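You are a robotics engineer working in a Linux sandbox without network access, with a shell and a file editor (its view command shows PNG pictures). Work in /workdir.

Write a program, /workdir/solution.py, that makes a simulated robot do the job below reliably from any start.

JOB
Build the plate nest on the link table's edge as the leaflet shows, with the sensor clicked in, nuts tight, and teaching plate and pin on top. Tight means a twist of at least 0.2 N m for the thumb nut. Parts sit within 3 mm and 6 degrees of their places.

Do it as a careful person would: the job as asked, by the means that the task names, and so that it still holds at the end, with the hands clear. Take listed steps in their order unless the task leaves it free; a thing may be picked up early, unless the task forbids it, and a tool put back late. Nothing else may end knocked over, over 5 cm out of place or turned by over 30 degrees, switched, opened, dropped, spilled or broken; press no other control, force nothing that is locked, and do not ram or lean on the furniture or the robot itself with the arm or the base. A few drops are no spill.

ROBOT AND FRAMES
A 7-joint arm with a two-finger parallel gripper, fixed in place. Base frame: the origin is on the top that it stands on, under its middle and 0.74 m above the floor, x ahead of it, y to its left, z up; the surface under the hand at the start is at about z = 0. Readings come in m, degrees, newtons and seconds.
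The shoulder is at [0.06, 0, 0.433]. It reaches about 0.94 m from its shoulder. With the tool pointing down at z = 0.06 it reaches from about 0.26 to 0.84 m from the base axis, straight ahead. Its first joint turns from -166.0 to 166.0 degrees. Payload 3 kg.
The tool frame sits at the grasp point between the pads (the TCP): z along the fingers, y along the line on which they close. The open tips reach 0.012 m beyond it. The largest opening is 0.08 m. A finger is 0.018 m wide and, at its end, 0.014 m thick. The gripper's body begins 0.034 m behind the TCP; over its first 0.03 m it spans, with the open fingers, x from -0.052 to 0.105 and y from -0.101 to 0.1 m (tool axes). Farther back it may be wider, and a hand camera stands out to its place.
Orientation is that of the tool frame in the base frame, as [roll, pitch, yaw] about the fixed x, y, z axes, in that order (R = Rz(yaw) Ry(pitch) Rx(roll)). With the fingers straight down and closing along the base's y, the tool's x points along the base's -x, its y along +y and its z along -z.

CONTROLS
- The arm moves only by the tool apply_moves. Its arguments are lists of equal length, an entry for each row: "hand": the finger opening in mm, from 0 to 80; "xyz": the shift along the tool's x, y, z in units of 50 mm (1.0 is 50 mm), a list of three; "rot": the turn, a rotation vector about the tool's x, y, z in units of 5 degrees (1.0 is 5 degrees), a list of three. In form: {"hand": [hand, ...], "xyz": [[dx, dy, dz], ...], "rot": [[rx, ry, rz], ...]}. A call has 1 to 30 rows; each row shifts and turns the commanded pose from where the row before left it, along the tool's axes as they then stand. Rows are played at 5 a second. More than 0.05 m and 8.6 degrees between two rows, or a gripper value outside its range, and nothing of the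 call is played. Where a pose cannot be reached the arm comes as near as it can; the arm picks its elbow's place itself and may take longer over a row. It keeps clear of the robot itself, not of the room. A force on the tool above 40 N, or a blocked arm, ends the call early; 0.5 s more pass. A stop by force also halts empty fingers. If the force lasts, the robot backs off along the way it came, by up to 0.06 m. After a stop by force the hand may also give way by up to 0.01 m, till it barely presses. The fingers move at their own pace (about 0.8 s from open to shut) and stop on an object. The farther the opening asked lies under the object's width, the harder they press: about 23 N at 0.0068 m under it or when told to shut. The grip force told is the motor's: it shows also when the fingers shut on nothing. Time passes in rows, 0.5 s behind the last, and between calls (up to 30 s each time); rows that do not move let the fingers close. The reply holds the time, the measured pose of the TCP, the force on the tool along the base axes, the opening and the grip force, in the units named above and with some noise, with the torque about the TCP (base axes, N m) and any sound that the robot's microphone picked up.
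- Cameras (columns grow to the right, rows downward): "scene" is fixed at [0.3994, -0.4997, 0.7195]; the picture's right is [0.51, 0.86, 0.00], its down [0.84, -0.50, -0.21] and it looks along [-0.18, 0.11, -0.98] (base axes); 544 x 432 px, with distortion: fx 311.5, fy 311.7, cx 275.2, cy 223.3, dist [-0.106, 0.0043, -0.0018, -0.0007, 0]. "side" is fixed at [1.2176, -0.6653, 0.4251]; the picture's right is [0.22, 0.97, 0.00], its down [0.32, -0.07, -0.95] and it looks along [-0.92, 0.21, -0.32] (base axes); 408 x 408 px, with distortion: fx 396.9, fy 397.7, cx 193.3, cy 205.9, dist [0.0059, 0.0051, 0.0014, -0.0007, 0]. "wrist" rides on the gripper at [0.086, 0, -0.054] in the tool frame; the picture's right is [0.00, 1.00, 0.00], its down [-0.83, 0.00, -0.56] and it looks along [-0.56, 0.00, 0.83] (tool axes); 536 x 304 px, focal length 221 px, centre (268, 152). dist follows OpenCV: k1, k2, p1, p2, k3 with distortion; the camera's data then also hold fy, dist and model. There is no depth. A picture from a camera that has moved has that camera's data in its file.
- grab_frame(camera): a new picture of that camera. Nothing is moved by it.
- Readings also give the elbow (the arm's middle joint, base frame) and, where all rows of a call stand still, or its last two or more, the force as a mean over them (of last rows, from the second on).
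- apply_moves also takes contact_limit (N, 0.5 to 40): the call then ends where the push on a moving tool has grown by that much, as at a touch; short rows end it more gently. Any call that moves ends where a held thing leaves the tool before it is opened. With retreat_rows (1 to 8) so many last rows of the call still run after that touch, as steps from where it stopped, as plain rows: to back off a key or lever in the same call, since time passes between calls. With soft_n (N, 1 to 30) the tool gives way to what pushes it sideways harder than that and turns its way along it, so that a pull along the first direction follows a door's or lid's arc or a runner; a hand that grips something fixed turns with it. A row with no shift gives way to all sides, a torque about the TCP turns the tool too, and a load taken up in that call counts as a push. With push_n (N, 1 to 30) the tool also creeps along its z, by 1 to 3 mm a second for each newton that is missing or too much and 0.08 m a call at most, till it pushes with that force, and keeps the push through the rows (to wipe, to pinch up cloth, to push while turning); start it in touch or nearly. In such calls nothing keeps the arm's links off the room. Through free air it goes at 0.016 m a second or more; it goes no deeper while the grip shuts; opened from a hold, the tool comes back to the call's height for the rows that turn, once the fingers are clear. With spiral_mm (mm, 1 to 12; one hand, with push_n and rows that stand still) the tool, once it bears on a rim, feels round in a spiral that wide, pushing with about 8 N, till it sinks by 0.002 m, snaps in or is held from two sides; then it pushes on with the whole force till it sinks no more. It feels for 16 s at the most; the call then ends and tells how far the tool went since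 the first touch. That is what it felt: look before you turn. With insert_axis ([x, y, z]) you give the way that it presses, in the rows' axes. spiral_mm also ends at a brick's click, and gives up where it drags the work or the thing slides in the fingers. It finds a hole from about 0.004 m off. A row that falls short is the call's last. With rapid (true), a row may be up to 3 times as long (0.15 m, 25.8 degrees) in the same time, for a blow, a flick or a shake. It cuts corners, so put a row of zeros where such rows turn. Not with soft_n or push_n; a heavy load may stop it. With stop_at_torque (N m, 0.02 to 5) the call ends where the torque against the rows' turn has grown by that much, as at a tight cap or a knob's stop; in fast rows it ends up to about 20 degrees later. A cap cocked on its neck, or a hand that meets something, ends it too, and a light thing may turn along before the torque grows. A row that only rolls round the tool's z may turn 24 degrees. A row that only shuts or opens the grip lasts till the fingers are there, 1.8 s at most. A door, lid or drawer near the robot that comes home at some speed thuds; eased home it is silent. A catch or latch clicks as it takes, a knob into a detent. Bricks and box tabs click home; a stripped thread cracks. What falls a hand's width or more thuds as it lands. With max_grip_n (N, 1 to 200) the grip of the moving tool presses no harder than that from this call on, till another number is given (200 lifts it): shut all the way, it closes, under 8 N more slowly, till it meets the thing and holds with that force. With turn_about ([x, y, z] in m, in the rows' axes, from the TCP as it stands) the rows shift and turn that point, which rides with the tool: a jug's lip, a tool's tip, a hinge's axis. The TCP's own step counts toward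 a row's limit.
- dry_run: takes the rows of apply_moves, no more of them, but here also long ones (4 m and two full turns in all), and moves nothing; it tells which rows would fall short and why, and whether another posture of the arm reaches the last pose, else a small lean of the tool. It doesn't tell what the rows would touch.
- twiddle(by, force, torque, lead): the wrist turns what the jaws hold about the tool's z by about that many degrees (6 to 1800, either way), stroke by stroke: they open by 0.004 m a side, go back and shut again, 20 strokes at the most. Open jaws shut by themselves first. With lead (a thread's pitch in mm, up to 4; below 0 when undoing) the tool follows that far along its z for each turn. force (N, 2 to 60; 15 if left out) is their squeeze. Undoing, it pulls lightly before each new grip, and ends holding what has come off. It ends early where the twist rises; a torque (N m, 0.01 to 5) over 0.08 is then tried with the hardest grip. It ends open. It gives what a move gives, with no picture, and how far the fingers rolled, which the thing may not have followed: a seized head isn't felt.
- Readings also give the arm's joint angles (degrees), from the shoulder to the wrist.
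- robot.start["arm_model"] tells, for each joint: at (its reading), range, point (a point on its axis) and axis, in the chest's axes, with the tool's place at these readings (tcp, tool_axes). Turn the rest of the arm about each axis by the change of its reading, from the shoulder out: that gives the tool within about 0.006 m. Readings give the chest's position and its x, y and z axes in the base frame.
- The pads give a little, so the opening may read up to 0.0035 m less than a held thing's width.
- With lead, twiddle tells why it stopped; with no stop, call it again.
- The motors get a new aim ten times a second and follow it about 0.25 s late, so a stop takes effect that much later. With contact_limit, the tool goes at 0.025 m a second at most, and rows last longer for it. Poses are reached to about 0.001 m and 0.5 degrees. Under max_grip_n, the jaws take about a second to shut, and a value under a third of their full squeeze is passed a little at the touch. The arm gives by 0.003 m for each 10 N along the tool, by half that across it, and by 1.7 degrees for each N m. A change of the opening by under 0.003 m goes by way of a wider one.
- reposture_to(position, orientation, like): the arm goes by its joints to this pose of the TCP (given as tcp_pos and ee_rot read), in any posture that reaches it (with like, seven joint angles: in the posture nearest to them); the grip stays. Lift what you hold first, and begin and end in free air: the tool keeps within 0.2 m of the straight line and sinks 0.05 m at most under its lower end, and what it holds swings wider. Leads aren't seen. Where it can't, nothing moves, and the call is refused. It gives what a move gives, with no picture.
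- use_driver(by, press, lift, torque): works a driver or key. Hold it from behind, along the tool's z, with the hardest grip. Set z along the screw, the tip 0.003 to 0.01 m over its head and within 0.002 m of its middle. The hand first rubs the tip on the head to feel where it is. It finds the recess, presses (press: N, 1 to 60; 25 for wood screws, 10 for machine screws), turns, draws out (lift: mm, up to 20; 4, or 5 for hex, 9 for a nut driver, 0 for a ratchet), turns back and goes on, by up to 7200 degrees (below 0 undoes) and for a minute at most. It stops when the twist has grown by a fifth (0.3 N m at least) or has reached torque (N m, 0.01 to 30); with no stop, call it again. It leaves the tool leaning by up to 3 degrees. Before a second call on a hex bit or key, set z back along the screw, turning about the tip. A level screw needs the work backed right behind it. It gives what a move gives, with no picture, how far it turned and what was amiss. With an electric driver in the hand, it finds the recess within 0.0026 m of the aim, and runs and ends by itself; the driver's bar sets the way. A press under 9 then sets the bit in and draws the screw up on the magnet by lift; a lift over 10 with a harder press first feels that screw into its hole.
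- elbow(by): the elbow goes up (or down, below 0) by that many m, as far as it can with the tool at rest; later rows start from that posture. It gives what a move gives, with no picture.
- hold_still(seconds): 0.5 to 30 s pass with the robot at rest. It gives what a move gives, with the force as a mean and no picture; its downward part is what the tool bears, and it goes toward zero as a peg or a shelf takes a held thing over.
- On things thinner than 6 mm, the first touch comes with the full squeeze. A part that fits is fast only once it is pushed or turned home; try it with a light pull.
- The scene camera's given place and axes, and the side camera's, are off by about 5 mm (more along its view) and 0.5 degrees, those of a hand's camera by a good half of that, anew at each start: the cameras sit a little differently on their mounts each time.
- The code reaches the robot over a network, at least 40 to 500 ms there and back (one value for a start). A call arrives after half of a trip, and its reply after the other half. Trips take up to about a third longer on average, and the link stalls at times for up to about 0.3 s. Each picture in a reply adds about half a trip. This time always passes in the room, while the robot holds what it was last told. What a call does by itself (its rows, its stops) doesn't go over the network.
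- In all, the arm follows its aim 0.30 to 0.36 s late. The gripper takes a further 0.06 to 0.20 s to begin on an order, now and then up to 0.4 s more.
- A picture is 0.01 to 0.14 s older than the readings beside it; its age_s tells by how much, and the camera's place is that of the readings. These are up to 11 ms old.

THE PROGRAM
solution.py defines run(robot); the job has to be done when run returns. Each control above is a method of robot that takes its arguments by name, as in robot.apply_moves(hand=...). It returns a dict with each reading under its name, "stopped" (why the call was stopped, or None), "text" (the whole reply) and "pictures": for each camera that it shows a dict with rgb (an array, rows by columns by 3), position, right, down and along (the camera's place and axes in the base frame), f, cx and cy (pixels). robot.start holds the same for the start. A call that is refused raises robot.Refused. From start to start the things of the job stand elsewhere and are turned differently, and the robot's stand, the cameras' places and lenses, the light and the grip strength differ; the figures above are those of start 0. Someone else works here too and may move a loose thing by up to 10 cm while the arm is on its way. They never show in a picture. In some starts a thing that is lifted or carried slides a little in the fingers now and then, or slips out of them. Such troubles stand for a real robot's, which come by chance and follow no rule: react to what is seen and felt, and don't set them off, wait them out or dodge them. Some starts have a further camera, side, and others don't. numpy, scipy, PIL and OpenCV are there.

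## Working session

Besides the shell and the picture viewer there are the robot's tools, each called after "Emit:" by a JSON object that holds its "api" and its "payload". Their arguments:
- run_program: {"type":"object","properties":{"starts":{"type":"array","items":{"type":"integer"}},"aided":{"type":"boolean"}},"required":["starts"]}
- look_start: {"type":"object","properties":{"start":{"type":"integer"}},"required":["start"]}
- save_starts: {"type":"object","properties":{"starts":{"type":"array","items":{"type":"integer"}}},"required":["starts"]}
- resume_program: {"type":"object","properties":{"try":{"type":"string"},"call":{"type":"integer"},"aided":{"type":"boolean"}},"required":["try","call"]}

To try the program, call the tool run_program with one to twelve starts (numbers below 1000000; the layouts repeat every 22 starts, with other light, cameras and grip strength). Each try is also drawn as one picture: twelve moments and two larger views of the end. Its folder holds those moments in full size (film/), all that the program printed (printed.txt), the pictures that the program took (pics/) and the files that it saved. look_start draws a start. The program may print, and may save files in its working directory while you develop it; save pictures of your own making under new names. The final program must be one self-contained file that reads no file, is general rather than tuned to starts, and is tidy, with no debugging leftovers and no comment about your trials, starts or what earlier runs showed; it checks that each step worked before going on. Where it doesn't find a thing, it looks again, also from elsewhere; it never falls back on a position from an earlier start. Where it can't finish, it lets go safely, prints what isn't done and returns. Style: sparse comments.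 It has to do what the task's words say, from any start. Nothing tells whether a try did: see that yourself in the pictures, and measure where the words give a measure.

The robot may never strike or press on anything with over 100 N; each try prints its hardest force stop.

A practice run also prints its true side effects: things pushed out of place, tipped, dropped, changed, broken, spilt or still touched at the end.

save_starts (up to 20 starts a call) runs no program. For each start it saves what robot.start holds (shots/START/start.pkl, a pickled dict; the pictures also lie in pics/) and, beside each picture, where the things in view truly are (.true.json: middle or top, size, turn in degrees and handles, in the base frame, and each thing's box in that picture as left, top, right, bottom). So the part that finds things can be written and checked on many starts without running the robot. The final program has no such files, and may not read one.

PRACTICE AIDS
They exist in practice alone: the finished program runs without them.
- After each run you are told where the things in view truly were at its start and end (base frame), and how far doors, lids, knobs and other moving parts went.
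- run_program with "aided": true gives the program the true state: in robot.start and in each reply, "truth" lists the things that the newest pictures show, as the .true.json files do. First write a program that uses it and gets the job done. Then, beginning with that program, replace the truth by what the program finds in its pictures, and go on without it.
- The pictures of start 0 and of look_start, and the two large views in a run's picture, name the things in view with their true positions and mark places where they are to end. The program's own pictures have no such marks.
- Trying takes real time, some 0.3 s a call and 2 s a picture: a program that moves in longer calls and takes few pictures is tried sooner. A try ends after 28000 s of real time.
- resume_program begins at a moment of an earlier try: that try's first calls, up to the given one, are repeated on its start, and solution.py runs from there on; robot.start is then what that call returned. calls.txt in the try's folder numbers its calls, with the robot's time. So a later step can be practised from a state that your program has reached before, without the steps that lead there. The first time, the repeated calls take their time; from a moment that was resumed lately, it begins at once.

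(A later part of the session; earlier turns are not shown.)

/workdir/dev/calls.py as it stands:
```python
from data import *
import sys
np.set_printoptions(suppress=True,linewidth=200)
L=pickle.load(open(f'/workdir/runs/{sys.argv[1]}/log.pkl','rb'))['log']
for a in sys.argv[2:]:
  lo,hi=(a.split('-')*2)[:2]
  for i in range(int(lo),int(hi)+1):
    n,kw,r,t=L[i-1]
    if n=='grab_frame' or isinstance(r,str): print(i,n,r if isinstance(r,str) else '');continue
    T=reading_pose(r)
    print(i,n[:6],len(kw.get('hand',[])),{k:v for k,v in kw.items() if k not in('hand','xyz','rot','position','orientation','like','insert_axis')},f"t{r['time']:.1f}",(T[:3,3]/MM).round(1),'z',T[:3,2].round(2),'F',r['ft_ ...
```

Emit:
{"api": "run_program", "payload": {"starts": [22,26,33,36,40,42,23,24,27,28,29,31]}}

```text
start 22: the program ran to its end; ended at 272 s after 147 calls; force stops 1, the hardest at 40 N; side effects: none; picture: runs/018_start22/film.png
truly, at the start (base frame, m): height spacer middle [0.059, -0.31, 0.009], turned -179.0 degrees; nest deck middle [0.035, -0.192, 0.005], turned -176.0 degrees; corner guide middle [0.68, -0.52, 0.022], turned -105.0 degrees; corner guide middle [0.622, -0.535, 0.022], turned -26.0 degrees; corner guide middle [0.426, -0.524, 0.022], turned -104.0 degrees; corner guide middle [0.471, -0.556, 0.022], turned -5.0 degrees; teaching plate middle [0.542, -0.298, 0.015], turned -16.0 degrees; teaching pin middle [0.398, -0.444, 0.025], turned -105.0 degrees; plate sensor middle [0.727, -0.307, 0.018], turned 177.0 degrees; thumb nut middle [0.203, -0.487, 0.009], turned 57.0 degrees; thumb nut middle [0.366, -0.393, 0.009], turned -44.0 degrees
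truly, at the end (base frame, m): height spacer middle [0.059, -0.31, 0.009], turned -179.0 degrees; nest deck middle [0.014, -0.279, 0.02], turned -178.0 degrees; corner guide middle [0.68, -0.52, 0.022], turned -105.0 degrees; corner guide middle [0.622, -0.535, 0.022], turned -26.0 degrees; corner guide middle [0.426, -0.524, 0.022], turned -104.0 degrees; corner guide middle [0.471, -0.556, 0.022], turned -5.0 degrees; teaching plate middle [0.542, -0.298, 0.015], turned -16.0 degrees; teaching pin middle [0.398, -0.444, 0.025], turned -105.0 degrees; plate sensor middle [0.3, -0.35, 0.063], turned -153.0 degrees; thumb nut middle [0.203, -0.487, 0.009], turned 57.0 degrees; thumb nut middle [0.301, -0.54, 0.009], turned 61.0 degrees; leaflet middle [0.368, -0.11, 0.133], turned -2.0 degrees
Trying again: the arm was stopped on its way.
Trying again: the arm was stopped on its way.
Trying again: the arm was stopped on its way.
Trying again: the arm was stopped on its way.
Trying again: the arm was stopped on its way.
Trying again: the arm was stopped on its way.
Trying again: the arm was stopped on its way.
Trying again: the arm was stopped on its way.
Trying again: the arm was stopped on its way.
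Trying again: the arm was stopped on its way.
Trying again: the arm was stopped on its way.
Trying again: the arm was stopped on its way.
Trying again: the arm was stopped on its way.
Trying again: the arm was stopped on its way.
Trying again: the arm was stopped on its way.
Stopping: the spacer could not be fitted.
Not done: spacer, deck, first nut, second nut, red guide, first black guide, second black guide, third black guide, plate, pin
cpu 68 real 538 calls 147

start 26: the program ran to its end; ended at 374 s after 123 calls; force stops 0; side effects: none; picture: runs/018_start26/film.png
truly, at the start (base frame, m): height spacer middle [0.316, -0.474, 0.009], turned 48.0 degrees; nest deck middle [0.235, -0.754, 0.005], turned 31.0 degrees; corner guide middle [0.092, -0.537, 0.022], turned -71.0 degrees; corner guide middle [0.226, -0.133, 0.022], turned 99.0 degrees; corner guide middle [0.444, -0.533, 0.022], turned -100.0 degrees; corner guide middle [0.31, -0.377, 0.022], turned -173.0 degrees; teaching plate middle [0.16, -0.287, 0.015], turned -115.0 degrees; teaching pin middle [0.135, -0.531, 0.025], turned -1.0 degrees; plate sensor middle [0.436, -0.169, 0.018], turned -89.0 degrees; thumb nut middle [0.428, -0.335, 0.009], turned 89.0 degrees; thumb nut middle [0.408, -0.457, 0.009], turned -26.0 degrees; leaflet middle [-0.05, -0.487, 0.133], turned 87.0 degrees
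truly, at the end (base frame, m): height spacer middle [0.241, -0.468, 0.009], turned 44.0 degrees; nest deck middle [0.235, -0.754, 0.005], turned 31.0 degrees; corner guide middle [0.092, -0.537, 0.022], turned -71.0 degrees; corner guide middle [0.226, -0.133, 0.022], turned 99.0 degrees; corner guide middle [0.444, -0.533, 0.022], turned -100.0 degrees; corner guide middle [0.31, -0.377, 0.022], turned -173.0 degrees; teaching plate middle [0.16, -0.287, 0.015], turned -115.0 degrees; teaching pin middle [0.135, -0.531, 0.025], turned -1.0 degrees; plate sensor middle [0.25, -0.5, 0.063], turned -104.0 degrees; thumb nut middle [0.428, -0.335, 0.009], turned 89.0 degrees; thumb nut middle [0.408, -0.457, 0.009], turned -26.0 degrees; leaflet middle [-0.05, -0.487, 0.133], turned 87.0 degrees
Trying again: the spacer is not where it was.
Stopping: the spacer is nowhere to be seen.
Not done: spacer, deck, first nut, second nut, red guide, first black guide, second black guide, third black guide, plate, pin
cpu 195 real 784 calls 123

start 33: the program ran to its end; ended at 463 s after 161 calls; force stops 0; side effects: none; picture: runs/018_start33/film.png
truly, at the start (base frame, m): height spacer middle [0.508, -0.684, 0.009], turned 88.0 degrees; nest deck middle [0.357, -0.667, 0.005], turned -133.0 degrees; corner guide middle [0.491, -0.371, 0.022], turned -21.0 degrees; corner guide middle [0.522, -0.179, 0.022], turned -14.0 degrees; corner guide middle [0.405, -0.361, 0.022], turned -84.0 degrees; corner guide middle [0.32, -0.228, 0.022], turned -117.0 degrees; teaching plate middle [0.387, 0.104, 0.015], turned -176.0 degrees; teaching pin middle [0.225, -0.031, 0.025], turned 169.0 degrees; plate sensor middle [0.258, -0.071, 0.018],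 turned 172.0 degrees; thumb nut middle [0.163, -0.202, 0.009], turned -100.0 degrees; thumb nut middle [0.548, -0.489, 0.009], turned -148.0 degrees; leaflet middle [0.096, -0.475, 0.133], turned 79.0 degrees
truly, at the end (base frame, m): height spacer middle [0.35, -0.4, 0.061], turned 90.0 degrees; nest deck middle [0.35, -0.4, 0.075], turned 89.0 degrees; corner guide middle [0.491, -0.371, 0.022], turned -21.0 degrees; corner guide middle [0.522, -0.179, 0.022], turned -14.0 degrees; corner guide middle [0.5, -0.28, 0.022], turned 0.0 degrees; corner guide middle [0.32, -0.228, 0.022], turned -117.0 degrees; teaching plate middle [0.387, 0.104, 0.015], turned -176.0 degrees; teaching pin middle [0.225, -0.031, 0.025], turned 169.0 degrees; plate sensor middle [0.35, -0.4, 0.063], turned -128.0 degrees; thumb nut middle [0.163, -0.202, 0.009], turned -100.0 degrees; thumb nut middle [0.548, -0.489, 0.009], turned -148.0 degrees; leaflet middle [0.096, -0.475, 0.133], turned 79.0 degrees
Trying again: the spacer is not right down in its place.
Trying again: the deck was missed.
Trying again: the first nut cannot be reached.
Trying again: the first nut cannot be reached.
Trying again: the first nut cannot be reached.
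Stopping: the first nut is nowhere to be seen.
Not done: first nut, second nut, red guide, first black guide, second black guide, third black guide, plate, pin
cpu 181 real 877 calls 161

start 36: the program ran to its end; ended at 109 s after 48 calls; force stops 0; side effects: none; picture: runs/018_start36/film.png
truly, at the start (base frame, m): height spacer middle [0.741, 0.345, 0.009], turned 175.0 degrees; nest deck middle [0.851, 0.18, 0.005], turned -86.0 degrees; corner guide middle [0.465, 0.451, 0.022], turned -163.0 degrees; corner guide middle [0.267, 0.265, 0.022], turned 102.0 degrees; corner guide middle [0.394, 0.422, 0.022], turned -28.0 degrees; corner guide middle [0.415, 0.238, 0.011], turned -70.0 degrees; teaching plate middle [0.295, 0.167, 0.015], turned -178.0 degrees; teaching pin middle [0.406, 0.172, 0.025], turned -50.0 degrees; plate sensor middle [0.122, 0.443, 0.018], turned 141.0 degrees; thumb nut middle [0.172, 0.476, 0.009], turned 54.0 degrees; thumb nut middle [0.493, 0.343, 0.009], turned -164.0 degrees; parts holder middle [0.25, 0.38, 0.01], turned 180.0 degrees
truly, at the end (base frame, m): height spacer middle [0.741, 0.345, 0.009], turned 175.0 degrees; nest deck middle [0.851, 0.18, 0.005], turned -86.0 degrees; corner guide middle [0.465, 0.451, 0.022], turned -163.0 degrees; corner guide middle [0.267, 0.265, 0.022], turned 102.0 degrees; corner guide middle [0.394, 0.422, 0.022], turned -28.0 degrees; corner guide middle [0.415, 0.238, 0.011], turned -70.0 degrees; teaching plate middle [0.295, 0.167, 0.015], turned -178.0 degrees; teaching pin middle [0.406, 0.172, 0.025], turned -50.0 degrees; plate sensor middle [0.122, 0.443, 0.018], turned 141.0 degrees; thumb nut middle [0.172, 0.476, 0.009], turned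 54.0 degrees; thumb nut middle [0.493, 0.343, 0.009], turned -164.0 degrees
Stopping: the link table and the leaflet were not both found.
Not done: sensor, spacer, deck, first nut, second nut, red guide, first black guide, second black guide, third black guide, plate, pin
cpu 21 real 178 calls 48

start 40: the program ran to its end; ended at 738 s after 315 calls; force stops 0; side effects: none; picture: runs/018_start40/film.png
truly, at the start (base frame, m): height spacer middle [0.758, -0.245, 0.009], turned -175.0 degrees; nest deck middle [0.725, -0.483, 0.005], turned 80.0 degrees; corner guide middle [0.645, -0.113, 0.022], turned -122.0 degrees; corner guide middle [0.466, 0.185, 0.022], turned -141.0 degrees; corner guide middle [0.635, -0.026, 0.022], turned -21.0 degrees; corner guide middle [0.308, 0.222, 0.022], turned 48.0 degrees; teaching plate middle [0.265, -0.12, 0.015], turned 55.0 degrees; teaching pin middle [0.517, 0.035, 0.025], turned 119.0 degrees; plate sensor middle [0.322, 0.035, 0.018], turned 141.0 degrees; thumb nut middle [0.379, -0.133, 0.009], turned 30.0 degrees; thumb nut middle [0.549, -0.07, 0.009], turned 46.0 degrees; parts holder middle [0.375, 0.092, 0.01], turned 135.0 degrees
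truly, at the end (base frame, m): height spacer middle [0.53, -0.177, 0.061], turned 135.0 degrees; nest deck middle [0.53, -0.177, 0.075], turned 135.0 degrees; corner guide middle [0.515, -0.105, 0.089], turned 45.0 degrees; corner guide middle [0.545, -0.249, 0.089], turned -135.0 degrees; corner guide middle [0.458, -0.162, 0.089], turned 135.0 degrees; corner guide middle [0.603, -0.192, 0.089], turned -45.0 degrees; teaching plate middle [0.529, -0.177, 0.116], turned 135.0 degrees; teaching pin middle [0.529, -0.177, 0.136], turned 149.0 degrees; plate sensor middle [0.53, -0.177, 0.063], turned 81.0 degrees; thumb nut middle [0.509, -0.156, 0.088], turned 45.0 degrees; thumb nut middle [0.552, -0.198, 0.088], turned 5.0 degrees; leaflet middle [0.335, -0.459, 0.133], turned 137.0 degrees; parts holder middle [0.375, 0.092, 0.01], turned 135.0 degrees
Trying again: the arm was stopped on its way.
The plate nest is built.
cpu 132 real 1453 calls 315

start 42: the program ran to its end; ended at 311 s after 108 calls; force stops 1, the hardest at 40 N; side effects: none; picture: runs/018_start42/film.png
truly, at the start (base frame, m): height spacer middle [0.306, 0.08, 0.009], turned 66.0 degrees; nest deck middle [0.173, 0.24, 0.005], turned -38.0 degrees; corner guide middle [0.766, 0.392, 0.022], turned 99.0 degrees; corner guide middle [0.688, 0.329, 0.022], turned 166.0 degrees; corner guide middle [0.357, 0.459, 0.022], turned -13.0 degrees; corner guide middle [0.632, 0.296, 0.022], turned -91.0 degrees; teaching plate middle [0.511, 0.584, 0.015], turned -137.0 degrees; teaching pin middle [0.43, 0.127, 0.025], turned 165.0 degrees; plate sensor middle [0.493, 0.323, 0.018], turned -96.0 degrees; thumb nut middle [0.574, 0.283, 0.009], turned -7.0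 degrees; thumb nut middle [0.396, 0.197, 0.009], turned 152.0 degrees; parts holder middle [0.658, 0.474, 0.01], turned 45.0 degrees; leaflet middle [0.171, 0.564, 0.133], turned 42.0 degrees
truly, at the end (base frame, m): height spacer middle [0.389, 0.318, 0.061], turned 45.0 degrees; nest deck middle [0.222, 0.271, 0.054], turned -39.0 degrees; corner guide middle [0.766, 0.392, 0.022], turned 99.0 degrees; corner guide middle [0.688, 0.329, 0.022], turned 166.0 degrees; corner guide middle [0.357, 0.459, 0.022], turned -13.0 degrees; corner guide middle [0.632, 0.296, 0.022], turned -91.0 degrees; teaching plate middle [0.511, 0.584, 0.015], turned -137.0 degrees; teaching pin middle [0.43, 0.127, 0.025], turned 165.0 degrees; plate sensor middle [0.389, 0.318, 0.063], turned -155.0 degrees; thumb nut middle [0.574, 0.283, 0.009], turned -7.0 degrees; thumb nut middle [0.396, 0.197, 0.009], turned 152.0 degrees; leaflet middle [0.171, 0.564, 0.133], turned 42.0 degrees; parts holder middle [0.658, 0.474, 0.01], turned 45.0 degrees
Trying again: the arm was stopped on its way.
Stopping: the deck is nowhere to be seen.
Not done: deck, first nut, second nut, red guide, first black guide, second black guide, third black guide, plate, pin
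cpu 136 real 681 calls 108

start 23: the program ran to its end; ended at 768 s after 319 calls; force stops 0; side effects: none; picture: runs/018_start23/film.png
truly, at the start (base frame, m): height spacer middle [0.282, 0.271, 0.009], turned -174.0 degrees; nest deck middle [-0.033, 0.312, 0.005], turned 68.0 degrees; corner guide middle [0.397, 0.655, 0.022], turned 12.0 degrees; corner guide middle [0.39, 0.328, 0.022], turned -81.0 degrees; corner guide middle [0.584, 0.481, 0.022], turned 112.0 degrees; corner guide middle [0.313, 0.368, 0.022], turned -81.0 degrees; teaching plate middle [0.301, 0.602, 0.015], turned 131.0 degrees; teaching pin middle [0.376, 0.372, 0.025], turned -12.0 degrees; plate sensor middle [0.607, 0.647, 0.018], turned -118.0 degrees; thumb nut middle [0.438, 0.356, 0.009], turned 9.0 degrees; thumb nut middle [0.662, 0.521, 0.009], turned -5.0 degrees
truly, at the end (base frame, m): height spacer middle [0.247, 0.389, 0.061], turned -136.0 degrees; nest deck middle [0.247, 0.388, 0.075], turned -135.0 degrees; corner guide middle [0.32, 0.403, 0.089], turned -45.0 degrees; corner guide middle [0.175, 0.374, 0.089], turned 135.0 degrees; corner guide middle [0.263, 0.461, 0.089], turned 45.0 degrees; corner guide middle [0.232, 0.316, 0.089], turned -135.0 degrees; teaching plate middle [0.247, 0.388, 0.116], turned 45.0 degrees; teaching pin middle [0.247, 0.388, 0.136], turned -113.0 degrees; plate sensor middle [0.248, 0.389, 0.063], turned 62.0 degrees; thumb nut middle [0.226, 0.368, 0.088], turned 75.0 degrees; thumb nut middle [0.269, 0.41, 0.088], turned -8.0 degrees; leaflet middle [-0.001, 0.626, 0.133], turned 43.0 degrees; parts holder middle [0.516, 0.544, 0.01], turned 45.0 degrees
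The plate nest is built.
cpu 117 real 1510 calls 319

start 24: the program ran to its end; ended at 803 s after 310 calls; force stops 0; side effects: none; picture: runs/018_start24/film.png
truly, at the start (base frame, m): height spacer middle [0.838, -0.138, 0.009], turned -143.0 degrees; nest deck middle [0.768, -0.329, 0.005], turned 157.0 degrees; corner guide middle [0.729, 0.067, 0.022], turned 158.0 degrees; corner guide middle [0.477, -0.181, 0.022], turned 99.0 degrees; corner guide middle [0.653, 0.059, 0.022], turned 11.0 degrees; corner guide middle [0.422, 0.312, 0.022], turned -15.0 degrees; teaching plate middle [0.382, 0.036, 0.015], turned 149.0 degrees; teaching pin middle [0.759, -0.096, 0.025], turned 168.0 degrees; plate sensor middle [0.263, 0.291, 0.018], turned 162.0 degrees; thumb nut middle [0.73, -0.048, 0.009], turned 21.0 degrees; thumb nut middle [0.661, -0.063, 0.009], turned 109.0 degrees; parts holder middle [0.445, 0.163, 0.01], turned 135.0 degrees
truly, at the end (base frame, m): height spacer middle [0.602, -0.106, 0.061], turned 135.0 degrees; nest deck middle [0.601, -0.106, 0.075], turned 135.0 degrees; corner guide middle [0.586, -0.034, 0.089], turned 45.0 degrees; corner guide middle [0.617, -0.178, 0.089], turned -135.0 degrees; corner guide middle [0.529, -0.091, 0.089], turned 135.0 degrees; corner guide middle [0.673, -0.12, 0.09], turned -45.0 degrees; teaching plate middle [0.602, -0.106, 0.116], turned 135.0 degrees; teaching pin middle [0.602, -0.106, 0.136], turned -133.0 degrees; plate sensor middle [0.601, -0.106, 0.063], turned 86.0 degrees; thumb nut middle [0.58, -0.085, 0.088], turned -25.0 degrees; thumb nut middle [0.622, -0.127, 0.088], turned -172.0 degrees; leaflet middle [0.432, -0.374, 0.133], turned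 142.0 degrees; parts holder middle [0.445, 0.163, 0.01], turned 135.0 degrees
The plate nest is built.
cpu 124 real 1620 calls 310

start 27: the program ran to its end; ended at 739 s after 303 calls; force stops 0; side effects: none; picture: runs/018_start27/film.png
truly, at the start (base frame, m): height spacer middle [0.679, -0.086, 0.009], turned 58.0 degrees; nest deck middle [0.808, -0.267, 0.005], turned -64.0 degrees; corner guide middle [0.57, 0.083, 0.022], turned 120.0 degrees; corner guide middle [0.537, 0.044, 0.022], turned 121.0 degrees; corner guide middle [0.383, 0.356, 0.022], turned 157.0 degrees; corner guide middle [0.583, 0.195, 0.022], turned 116.0 degrees; teaching plate middle [0.296, -0.002, 0.015], turned 133.0 degrees; teaching pin middle [0.44, 0.05, 0.025], turned 156.0 degrees; plate sensor middle [0.438, -0.044, 0.018], turned -172.0 degrees; thumb nut middle [0.623, -0.026, 0.009], turned -144.0 degrees; thumb nut middle [0.492, 0.259, 0.009], turned 58.0 degrees; parts holder middle [0.445, 0.163, 0.01], turned 135.0 degrees
truly, at the end (base frame, m): height spacer middle [0.601, -0.106, 0.061], turned -45.0 degrees; nest deck middle [0.601, -0.106, 0.075], turned 135.0 degrees; corner guide middle [0.529, -0.09, 0.089], turned 135.0 degrees; corner guide middle [0.616, -0.178, 0.089], turned -135.0 degrees; corner guide middle [0.586, -0.033, 0.089], turned 45.0 degrees; corner guide middle [0.673, -0.121, 0.089], turned -45.0 degrees; teaching plate middle [0.601, -0.105, 0.116], turned 135.0 degrees; teaching pin middle [0.601, -0.105, 0.136], turned 163.0 degrees; plate sensor middle [0.601, -0.106, 0.063], turned -156.0 degrees; thumb nut middle [0.622, -0.127, 0.088], turned -93.0 degrees; thumb nut middle [0.58, -0.085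, 0.088], turned 47.0 degrees; leaflet middle [0.34, -0.311, 0.133], turned 130.0 degrees; parts holder middle [0.445, 0.163, 0.01], turned 135.0 degrees
The plate nest is built.
cpu 124 real 1438 calls 303

start 28: the program ran to its end; ended at 796 s after 302 calls; force stops 0; side effects: none; picture: runs/018_start28/film.png
truly, at the start (base frame, m): height spacer middle [0.729, 0.489, 0.009], turned -101.0 degrees; nest deck middle [0.76, 0.339, 0.005], turned -173.0 degrees; corner guide middle [0.018, 0.375, 0.022], turned 170.0 degrees; corner guide middle [0.457, 0.208, 0.022], turned 123.0 degrees; corner guide middle [0.398, 0.524, 0.022], turned 115.0 degrees; corner guide middle [0.33, 0.355, 0.022], turned -40.0 degrees; teaching plate middle [0.507, 0.474, 0.015], turned -163.0 degrees; teaching pin middle [0.223, 0.561, 0.025], turned 29.0 degrees; plate sensor middle [0.288, 0.368, 0.018], turned 76.0 degrees; thumb nut middle [0.632, 0.481, 0.009], turned 73.0 degrees; thumb nut middle [0.264, 0.287, 0.009], turned -47.0 degrees; parts holder middle [0.193, 0.505, 0.01], turned 180.0 degrees
truly, at the end (base frame, m): height spacer middle [0.5, 0.35, 0.061], turned 0.0 degrees; nest deck middle [0.5, 0.35, 0.075], turned 179.0 degrees; corner guide middle [0.439, 0.391, 0.089], turned 89.0 degrees; corner guide middle [0.561, 0.308, 0.089], turned -91.0 degrees; corner guide middle [0.438, 0.31, 0.089], turned 179.0 degrees; corner guide middle [0.562, 0.389, 0.089], turned -1.0 degrees; teaching plate middle [0.5, 0.35, 0.116], turned 179.0 degrees; teaching pin middle [0.5, 0.349, 0.136], turned 29.0 degrees; plate sensor middle [0.5, 0.35, 0.063], turned -14.0 degrees; thumb nut middle [0.47, 0.35, 0.088], turned 58.0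 degrees; thumb nut middle [0.53, 0.35, 0.088], turned -71.0 degrees; leaflet middle [0.541, 0.041, 0.133], turned -172.0 degrees; parts holder middle [0.193, 0.505, 0.01], turned 180.0 degrees
The plate nest is built.
cpu 144 real 1571 calls 302

start 29: the program ran to its end; ended at 265 s after 101 calls; force stops 0; side effects: none; picture: runs/018_start29/film.png
truly, at the start (base frame, m): height spacer middle [0.792, -0.064, 0.009], turned 174.0 degrees; nest deck middle [0.63, -0.293, 0.005], turned 137.0 degrees; corner guide middle [0.636, 0.156, 0.022], turned -76.0 degrees; corner guide middle [0.458, 0.315, 0.022], turned 4.0 degrees; corner guide middle [0.469, 0.052, 0.022], turned -60.0 degrees; corner guide middle [0.248, 0.109, 0.022], turned 8.0 degrees; teaching plate middle [0.301, -0.035, 0.015], turned 141.0 degrees; teaching pin middle [0.592, -0.036, 0.025], turned 12.0 degrees; plate sensor middle [0.672, -0.006, 0.018], turned -139.0 degrees; thumb nut middle [0.543, 0.201, 0.009], turned -126.0 degrees; thumb nut middle [0.491, 0.252, 0.009], turned -129.0 degrees; parts holder middle [0.41, 0.198, 0.01], turned 135.0 degrees
truly, at the end (base frame, m): height spacer middle [0.655, -0.003, 0.022], turned 142.0 degrees; nest deck middle [0.63, -0.293, 0.005], turned 137.0 degrees; corner guide middle [0.636, 0.156, 0.022], turned -76.0 degrees; corner guide middle [0.458, 0.315, 0.022], turned 4.0 degrees; corner guide middle [0.469, 0.052, 0.022], turned -60.0 degrees; corner guide middle [0.248, 0.109, 0.022], turned 8.0 degrees; teaching plate middle [0.301, -0.035, 0.015], turned 141.0 degrees; teaching pin middle [0.62, 0.04, 0.025], turned 12.0 degrees; plate sensor middle [0.566, -0.071, 0.063], turned -154.0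 degrees; thumb nut middle [0.543, 0.201, 0.009], turned -126.0 degrees; thumb nut middle [0.491, 0.252, 0.009], turned -129.0 degrees; leaflet middle [0.423, -0.354, 0.133], turned 134.0 degrees; parts holder middle [0.41, 0.198, 0.01], turned 135.0 degrees
Trying again: the arm was stopped on its way.
Stopping: the spacer is nowhere to be seen.
Not done: spacer, deck, first nut, second nut, red guide, first black guide, second black guide, third black guide, plate, pin
cpu 145 real 685 calls 101

start 31: the program ran to its end; ended at 862 s after 366 calls; force stops 0; side effects: none; picture: runs/018_start31/film.png
truly, at the start (base frame, m): height spacer middle [0.823, -0.323, 0.009], turned -107.0 degrees; nest deck middle [0.727, -0.137, 0.005], turned 141.0 degrees; corner guide middle [0.741, -0.012, 0.022], turned -76.0 degrees; corner guide middle [0.597, 0.108, 0.022], turned 129.0 degrees; corner guide middle [0.692, 0.053, 0.022], turned 90.0 degrees; corner guide middle [0.639, 0.071, 0.022], turned 54.0 degrees; teaching plate middle [0.354, -0.073, 0.015], turned -9.0 degrees; teaching pin middle [0.653, -0.011, 0.025], turned 98.0 degrees; plate sensor middle [0.31, 0.059, 0.018], turned 79.0 degrees; thumb nut middle [0.549, 0.21, 0.009], turned -58.0 degrees; thumb nut middle [0.445, 0.313, 0.009], turned -130.0 degrees; leaflet middle [0.471, -0.417, 0.133], turned 128.0 degrees
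truly, at the end (base frame, m): height spacer middle [0.601, -0.106, 0.061], turned 135.0 degrees; nest deck middle [0.601, -0.106, 0.075], turned 136.0 degrees; corner guide middle [0.585, -0.034, 0.089], turned 46.0 degrees; corner guide middle [0.617, -0.178, 0.089], turned -134.0 degrees; corner guide middle [0.674, -0.12, 0.089], turned -44.0 degrees; corner guide middle [0.529, -0.092, 0.089], turned 135.0 degrees; teaching plate middle [0.6, -0.106, 0.116], turned -45.0 degrees; teaching pin middle [0.601, -0.106, 0.136], turned 113.0 degrees; plate sensor middle [0.601, -0.106, 0.063], turned 4.0 degrees; thumb nut middle [0.622, -0.127, 0.088], turned -117.0 degrees; thumb nut middle [0.58, -0.085, 0.088], turned -148.0 degrees; leaflet middle [0.471, -0.417, 0.133], turned 128.0 degrees; parts holder middle [0.445, 0.163, 0.01], turned 135.0 degrees
Trying again: the arm was stopped on its way.
The plate nest is built.
cpu 223 real 1689 calls 366
```

```bash
cd /workdir; for s in 22 42 29; do echo "=== $s"; grep -n -v -E "^\[[0-9]+\] (first|second|third|red|plate|pin|sensor|leaflet|link|parts|mount|guess|base|spacer None|deck None)" runs/018_start$s/notes.txt | cut -d: -f2- | sed -E 's/; the commanded.*//' | cut -c1-200 | head -42; done
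```

```text
=== 22
[16] deck e0.52 c0.84 px1650 at [  35.3 -190.1    0. ] up1.00
[16] spacer e0.61 c0.97 px804 at [  59.4 -308.6    0. ] up1.00
[20] OUT deck 5.1 (True, (20, 0)) None
[25] hover deck e0.58 c0.82 px1507 at [  33.8 -191.9   -0. ] up1.00 [-1.5 -1.8 -0. ]
[27] at deck e0.78 c0.80 px3267 at [  34.8 -191.8   -0.9] up1.00 [ 0.9  0.  -0.9] arm [-0.3  1.2  1.1]
[28] gap 35.4 40.8
[30] STOP apply_moves stopped in row 2: the held thing left the tool
[30] TROUBLE the arm was stopped on its way
[30] OUT first nut 3.8 (False, (20, -3)) None
[34] hover first nut e0.59 c0.97 px161 at [ 365.9 -392.6    0. ] up1.00 [ 0.3 -0.1  0. ]
[36] at first nut e0.56 c0.98 px219 at [ 3.660e+02 -3.925e+02  1.000e-01] up1.00 [0.1 0.1 0.1] arm [ 0.7 -0.5 -0. ]
[37] gap 25.8 43.1
[42] grip  e0.47 [-0.0, 0.1, -0.0, 0.1, 0.0, 0.0] e0.42 [-1.2, 0.1, 0.7, 0.1, -0.2, 0.0] e0.46 [-0.3, 0.1, 0.1, 0.1, -0.4, 0.0]
[44] STOP apply_moves stopped in row 7: the force on the tool changed by as much as was asked
[44] down [ 0.3  0.1 -0.1]
[46] PLAN sensor 0.4 (0, 0)
[49] hover sensor e0.61 c0.94 px195 at [ 727.7 -306.9   -0. ] up1.00 [ 0.7  0.2 -0. ]
[51] at sensor e0.55 c0.96 px518 at [ 7.278e+02 -3.070e+02 -5.000e-01] up1.00 [ 0.1 -0.2 -0.5] arm [-0.  -0.2  0.5]
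[52] gap 15.3 43.0
[58] grip  e0.35 [-0.4, 0.2, 0.0, 0.0, -0.8, -0.0] e0.20 [-0.4, 0.1, 1.2, -0.2, -0.0, -0.0] e0.36 [-1.5, 0.1, 0.6, 0.2, -1.0, 0.0]
[60] STOP apply_moves stopped in row 4: it sank and bears again, or is held from two sides
[60] press [ 0.6 -0.3  0.7] ['snap']
[63] seat sensor e0.57 c0.95 px167 at [ 300.2 -349.9   45. ] up1.00 [ 0.1 -0.   0.1] 0.5 proud e0.44 [ 0.1 -0.1  1.8]
[63] PLAN spacer 0.5 (0, 0)
[66] hover spacer e0.28 c0.40 px589 at [  58.5 -309.8    0. ] up1.00 [-0.9 -1.2 -0. ]
[67] STOP apply_moves stopped in row 2: the force on the tool changed by as much as was asked
[67] TROUBLE the arm was stopped on its way
[68] PLAN spacer 0.5 (0, 0)
[72] hover spacer e0.31 c0.43 px590 at [  58.4 -309.8   -0. ] up1.00 [-0.1 -0.  -0. ]
[73] STOP apply_moves stopped in row 2: the force on the tool changed by as much as was asked
[73] TROUBLE the arm was stopped on its way
[74] PLAN spacer 0.5 (0, 0)
[78] hover spacer e0.31 c0.43 px583 at [  58.5 -309.9   -0. ] up1.00 [ 0.2 -0.1 -0. ]
[79] STOP apply_moves stopped in row 2: the force on the tool changed by as much as was asked
[79] TROUBLE the arm was stopped on its way
[80] PLAN spacer 0.5 (0, 0)
[84] hover spacer e0.27 c0.43 px584 at [  58.3 -309.9   -0. ] up1.00 [-0.2  0.   0. ]
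[85] STOP apply_moves stopped in row 2: the force on the tool changed by as much as was asked
[85] TROUBLE the arm was stopped on its way
[86] PLAN spacer 0.5 (0, 0)
[90] hover spacer e0.30 c0.43 px580 at [  58.7 -310.1   -0. ] up1.00 [ 0.4 -0.1 -0. ]
[91] STOP apply_moves stopped in row 2: the force on the tool changed by as much as was asked
=== 42
[16] deck e0.64 c0.75 px1588 at [173.1 240.8  -0. ] up1.00
[16] spacer e0.73 c0.98 px1149 at [305.   81.1  -0. ] up1.00
[23] OUT deck inf None [ 0.075 -0.05   0.   ]
[27] hover deck e0.70 c0.83 px1133 at [173.3 239.5  -0. ] up1.00 [ 0.3 -1.3 -0. ]
[30] STOP apply_moves stopped in row 6: the force on the tool changed by as much as was asked
[31] STOP apply_moves stopped in row 15: the force on the tool passed its limit at 40 N (the readings are from after the stop)
[31] slid [-0.5 -1.   0.5] [ 29.4 -19.    0.3] [ 75. -50.   0.]
[34] hover deck e0.70 c0.81 px1110 at [199.7 222.7  -0. ] up1.00 [-3.   2.2 -0. ]
[34] PLAN sensor 0.4 (0, 0)
[39] hover sensor e0.60 c0.94 px192 at [493.5 323.8   0. ] up1.00 [ 0.1  0.8 -0. ]
[41] at sensor e0.53 c0.94 px507 at [493.3 323.7  -0. ] up1.00 [-0.2 -0.1 -0. ] arm [ 0.7 -1.1 -0.2]
[42] gap 14.7 42.0
[47] grip  e0.50 [-0.4, 0.2, 0.1, 0.0, -0.9, 0.0] e0.25 [-0.3, 0.2, 1.3, 0.0, -0.2, 0.0] e0.53 [-0.5, 0.1, 0.1, 0.0, -1.7, -0.0]
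[49] STOP apply_moves stopped in row 4: it sank and bears again, or is held from two sides
[49] press [0.2 0.1 0.7] ['snap']
[52] seat sensor e0.52 c0.88 px160 at [388.9 318.   44.6] up1.00 [-0.2 -0.2 -0.3] 0.1 proud e0.34 [-0.2 -0.1  2.4]
[52] PLAN spacer 1.0 (5, 0)
[56] hover spacer e0.81 c0.97 px594 at [305.7  79.9  -0. ] up1.00 [ 0.8 -1.2 -0. ]
[58] at spacer e0.80 c0.99 px1340 at [305.7  80.1  -0.7] up1.00 [-0.   0.2 -0.7] arm [1.7 0.1 2.1]
[59] gap 43.8 41.9
[63] grip  e0.67 [0.1, -0.0, 0.0, -0.2, 0.1, 0.1] e0.65 [-0.1, -0.0, 0.2, -0.1, -0.0, 0.1] e0.67 [0.1, 0.0, -0.0, -0.3, 0.2, 0.2]
[65] STOP apply_moves stopped in row 4: it sank and bears again, or is held from two sides
[65] press [ 0.6 -0.1 -0.1] []
[68] seat spacer e0.63 c0.97 px554 at [388.6 318.   52.2] up1.00 [-0.4 -0.1  0.4] 0.4 proud e0.61 [0.1 0.2 1.4]
[68] PLAN deck inf None
[68] OUT deck 3.6 (True, (0, 0)) None
[72] hover deck e0.68 c0.47 px1586 at [199.4 222.8  -0. ] up1.00 [-0.3  0.2 -0. ]
[74] at deck e0.78 c0.33 px3310 at [199.2 223.2  -0.6] up1.00 [-0.2  0.4 -0.6] arm [ 0.7 -1.7 -2. ]
[75] gap 34.0 37.6
[77] STOP apply_moves stopped in row 2: the held thing left the tool
[77] TROUBLE the arm was stopped on its way
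=== 29
[15] deck e0.62 c0.82 px2244 at [ 629.4 -292.9    0. ] up1.00
[15] spacer e0.66 c0.98 px1241 at [791.2 -64.3   0. ] up1.00
[15] OUT pin 1.7 (False, (0, -3)) None
[19] hover pin e0.17 c0.88 px46 at [591.1 -36.3   0. ] up1.00 [-0.4 -0.6 -0. ]
[21] at pin e0.35 c0.87 px86 at [591.  -36.1  -0. ] up1.00 [-0.1  0.1 -0. ] arm [ 0.3 -0.2 -0.9]
[22] gap 15.4 43.7
[27] grip  e0.35 [-0.8, -0.1, -0.0, -0.4, -0.5, -0.0] e0.20 [-0.6, 0.1, 1.2, 0.1, 0.2, 0.0] e0.38 [-2.7, -0.1, 1.3, -0.1, 0.1, 0.0]
[29] STOP apply_moves stopped in row 8: the force on the tool changed by as much as was asked
[29] down [0.2 0.4 0.1]
[31] PLAN sensor 0.5 (0, 0)
[34] hover sensor e0.56 c0.87 px191 at [672.8  -6.3   0. ] up1.00 [ 0.4  0.7 -0. ]
[36] at sensor e0.52 c0.93 px501 at [ 6.73e+02 -6.40e+00 -5.00e-01] up1.00 [ 0.2 -0.1 -0.5] arm [0.2 1.2 0. ]
[37] gap 15.1 43.4
[42] grip  e0.39 [-0.2, 0.0, 0.1, -0.3, -0.7, 0.0] e0.20 [-0.0, 0.1, 1.5, -0.2, 0.1, 0.0] e0.41 [-3.7, -0.1, 2.4, 0.1, 4.5, -0.0]
[44] STOP apply_moves stopped in row 4: it sank and bears again, or is held from two sides
[44] press [0.5 0.  0.4] ['snap']
[47] seat sensor e0.57 c0.90 px163 at [565.6 -70.8  45. ] up1.00 [ 0.  -0.1  0.1] 0.5 proud e0.56 [-0.1 -0.1  0.5]
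[47] PLAN spacer 0.7 (0, 0)
[50] hover spacer e0.70 c0.97 px574 at [791.4 -63.8  -0. ] up1.00 [ 0.2  0.4 -0. ]
[52] at spacer e0.72 c0.99 px1403 at [791.8 -63.9  -0.9] up1.00 [ 0.4 -0.  -0.9] arm [-1.1 -1.5 -0.8]
[53] gap 43.4 43.1
[56] STOP reposture_to the held thing left the tool
[56] TROUBLE the arm was stopped on its way
[59] seat spacer e0.20 c0.00 px376 at [565.3 -71.3  51.5] up1.00 [-0.3 -0.5 -0.4] 0.6 proud e0.11 [-0.1 -0.3 12.3]
[59] in seat? e0.20 c0.00 px376 at [565.3 -71.3  51.5] up1.00
[59] spacer e0.19 c0.90 px333 at [663.5   4.1  -0. ] up1.00
[64] spacer e0.15 c0.77 px990 at [662.5   7.3   0. ] up1.00
```

View /workdir/runs/018_start22/film.png

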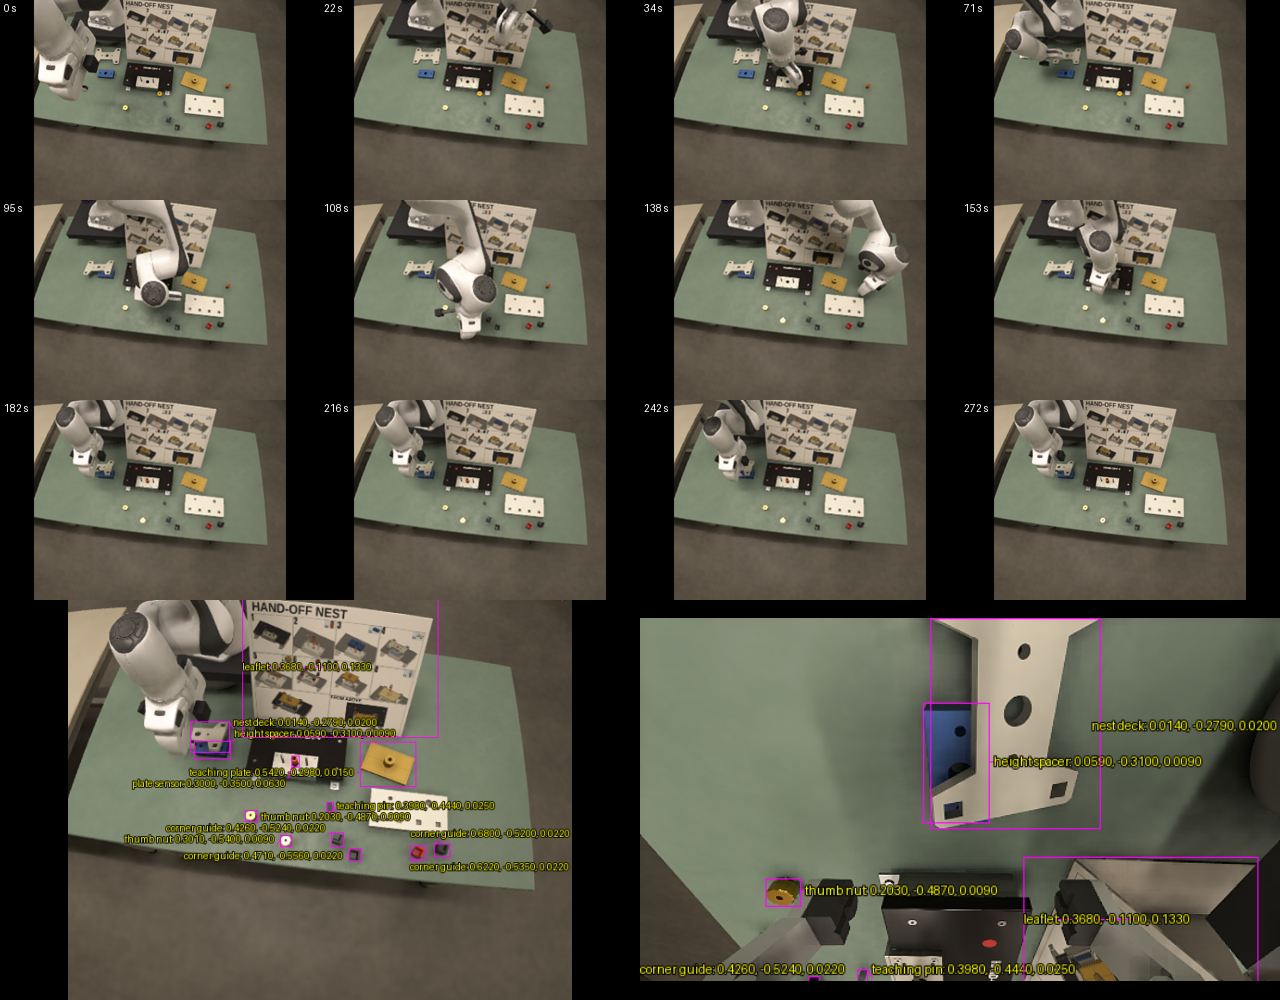

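```bash
cd /workdir && python3 dev/calls.py 018_start22 26-31 | cut -c1-210;  python3 dev/calls.py 018_start42 73-78 | cut -c1-210; grep -E "OUT|STOP.*(left|40 N)|TROUBLE|SLID|gap 3[0-9]|deck" runs/018_start{40,31}/notes.txt | cut -c6-190
```

```text
26 apply_ 3 {'contact_limit': 6} t75.2 [ -18.8 -236.5   15.4] z [-0.02  0.34 -0.94] F [-0.3, 0.2, -0.2] T [0.02, -0.02, 0.0] gap 50.0  
27 grab_frame 
28 apply_ 2 {} t77.7 [ -18.4 -236.2   14.9] z [-0.02  0.34 -0.94] F [0.3, -0.4, 0.0] T [0.0, -0.22, -0.1] gap 35.4  
29 apply_ 5 {} t79.5 [ -25.1 -239.4   69.4] z [-0.03  0.34 -0.94] F [0.2, 0.0, -1.4] T [-0.01, 0.07, 0.02] gap 34.7  
30 apply_ 2 {} t81.2 [ -41.8 -288.8  122.8] z [-0.03  0.34 -0.94] F [0.5, 0.7, -0.7] T [-0.01, 0.03, -0.01] gap 0.0  stopped in row 2: the held thing left the tool; the commande
31 apply_ 1 {} t90.1 [ -41.7 -288.8  122.7] z [-0.03  0.34 -0.94] F [-0.9, -0.9, 0.6] T [0.02, -0.01, 0.0] gap 40.0  
73 apply_ 3 {'contact_limit': 6} t195.1 [269.6 217.4  16.3] z [ 0. -0. -1.] F [-0.2, 0.5, -0.4] T [0.0, 0.01, -0.01] gap 50.7  
74 grab_frame 
75 apply_ 2 {} t197.6 [269.7 217.9  16.6] z [-0.  0. -1.] F [0.9, 0.7, -0.8] T [-0.02, -0.07, -0.03] gap 34.0  
76 apply_ 5 {} t200.1 [269.3 239.8  66.6] z [-0. -0. -1.] F [0.0, 0.4, -2.3] T [-0.03, 0.02, -0.04] gap 32.7  
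77 apply_ 2 {} t201.9 [268.5 241.8 150.1] z [ 0. -0. -1.] F [0.5, 0.2, 0.3] T [0.0, 0.03, -0.03] gap 0.0  stopped in row 2: the held thing left the tool; the commande
78 apply_ 1 {} t204.1 [268.5 241.8 150. ] z [ 0. -0. -1.] F [-0.4, -0.2, 0.2] T [-0.03, 0.01, 0.01] gap 79.6  
018_start40/notes.txt:[16] deck e0.57 c0.78 px1760 at [ 725.2 -480.7    0. ] up1.00
018_start40/notes.txt:[16] OUT deck 3.0 (True, (0, 0)) None
018_start40/notes.txt:[20] hover deck e0.77 c0.78 px1334 at [ 725.9 -483.1    0. ] up1.00 [ 0.7 -2.4  0. ]
018_start40/notes.txt:[22] at deck e0.59 c0.77 px2312 at [ 7.256e+02 -4.830e+02  2.000e-01] up1.00 [-0.2  0.1  0.2] arm [ 0.   0.3 -0.2]
018_start40/notes.txt:[23] gap 35.5 26.4
018_start40/notes.txt:[26] STOP reposture_to the held thing left the tool; the commanded pose is now the measured one
018_start40/notes.txt:[26] TROUBLE the arm was stopped on its way
018_start40/notes.txt:[58] deck e0.72 c0.61 px334 at [ 729.2 -428.6   -0. ] up1.00
018_start40/notes.txt:[61] deck e0.75 c0.74 px1208 at [ 729.2 -429.9   -0. ] up1.00
018_start40/notes.txt:[61] PLAN deck 1.7 (-10, 0)
018_start40/notes.txt:[64] hover deck e0.84 c0.54 px1619 at [ 729.3 -430.2   -0. ] up1.00 [ 0.1 -0.3 -0. ]
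018_start40/notes.txt:[66] at deck e0.77 c0.74 px4261 at [ 7.294e+02 -4.303e+02 -3.000e-01] up1.00 [ 0.1 -0.2 -0.3] arm [-0.8  0.7  0.3]
018_start40/notes.txt:[77] seat deck e0.79 c0.67 px1728 at [ 530.4 -177.3   69.6] up1.00 [ 0.  -0.6 -0.2] 0.0 proud e0.76 [ 0.  -0.5  0. ]
018_start40/notes.txt:[230] base deck e0.77 c0.19 px1271 at [ 530.5 -177.3   69.7] up1.00 [ 0.1 -0.5 -0. ]
018_start40/notes.txt:[246] base deck e0.76 c0.70 px1187 at [ 530.6 -176.7   69.7] up1.00 [ 0.3  0.1 -0.1]
018_start40/notes.txt:[262] base deck e0.77 c0.77 px1333 at [ 530.8 -176.9   69.6] up1.00 [ 0.5 -0.2 -0.1]
018_start40/notes.txt:[278] base deck e0.75 c0.39 px1168 at [ 530.6 -177.2   69.9] up1.00 [ 0.2 -0.5  0.1]
018_start40/notes.txt:[294] base deck e0.62 c0.05 px611 at [ 530.6 -177.    70.1] up1.00 [ 0.2 -0.3  0.4]
018_start31/notes.txt:[17] deck e0.70 c0.87 px2619 at [ 726.7 -136.8    0. ] up1.00
018_start31/notes.txt:[37] OUT spacer inf None [-0.1125  0.      0.    ]
018_start31/notes.txt:[62] PLAN deck 4.5 (10, -20)
018_start31/notes.txt:[66] hover deck e0.80 c0.11 px1114 at [ 726.8 -136.5   -0. ] up1.00 [ 0.1  0.3 -0. ]
018_start31/notes.txt:[68] at deck e0.71 c0.23 px2419 at [ 7.268e+02 -1.367e+02 -7.000e-01] up1.00 [-0.  -0.2 -0.7] arm [-0.8  1.8  1.9]
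018_start31/notes.txt:[78] seat deck e0.81 c0.22 px1159 at [ 601.1 -106.1   69.4] up1.00 [ 0.   0.1 -0.4] 0.6 proud e0.81 [ 0.   0.1 -0.4]
018_start31/notes.txt:[232] base deck e0.72 c0.23 px1205 at [ 601.1 -106.    69.5] up1.00 [-0.   0.1 -0.3]
018_start31/notes.txt:[248] base deck e0.72 c0.70 px1139 at [ 601.2 -106.    69.3] up1.00 [ 0.1  0.2 -0.6]
018_start31/notes.txt:[263] base deck e0.76 c0.76 px1004 at [ 601.5 -106.    69.5] up1.00 [ 0.4  0.2 -0.3]
018_start31/notes.txt:[278] STOP reposture_to the held thing left the tool; the commanded pose is now the measured one
018_start31/notes.txt:[278] TROUBLE the arm was stopped on its way
018_start31/notes.txt:[283] OUT third black guide inf None None
018_start31/notes.txt:[283] OUT pin 1.2 (False, (10, 0)) None
018_start31/notes.txt:[299] OUT third black guide 2.7 (False, (30, 0)) None
018_start31/notes.txt:[327] base deck e0.74 c0.80 px859 at [ 600.9 -106.3   70.1] up1.00 [-0.2 -0.2  0.3]
018_start31/notes.txt:[344] base deck e0.62 c0.00 px273 at [ 601.2 -105.8   70.2] up1.00 [0.2 0.4 0.4]
```

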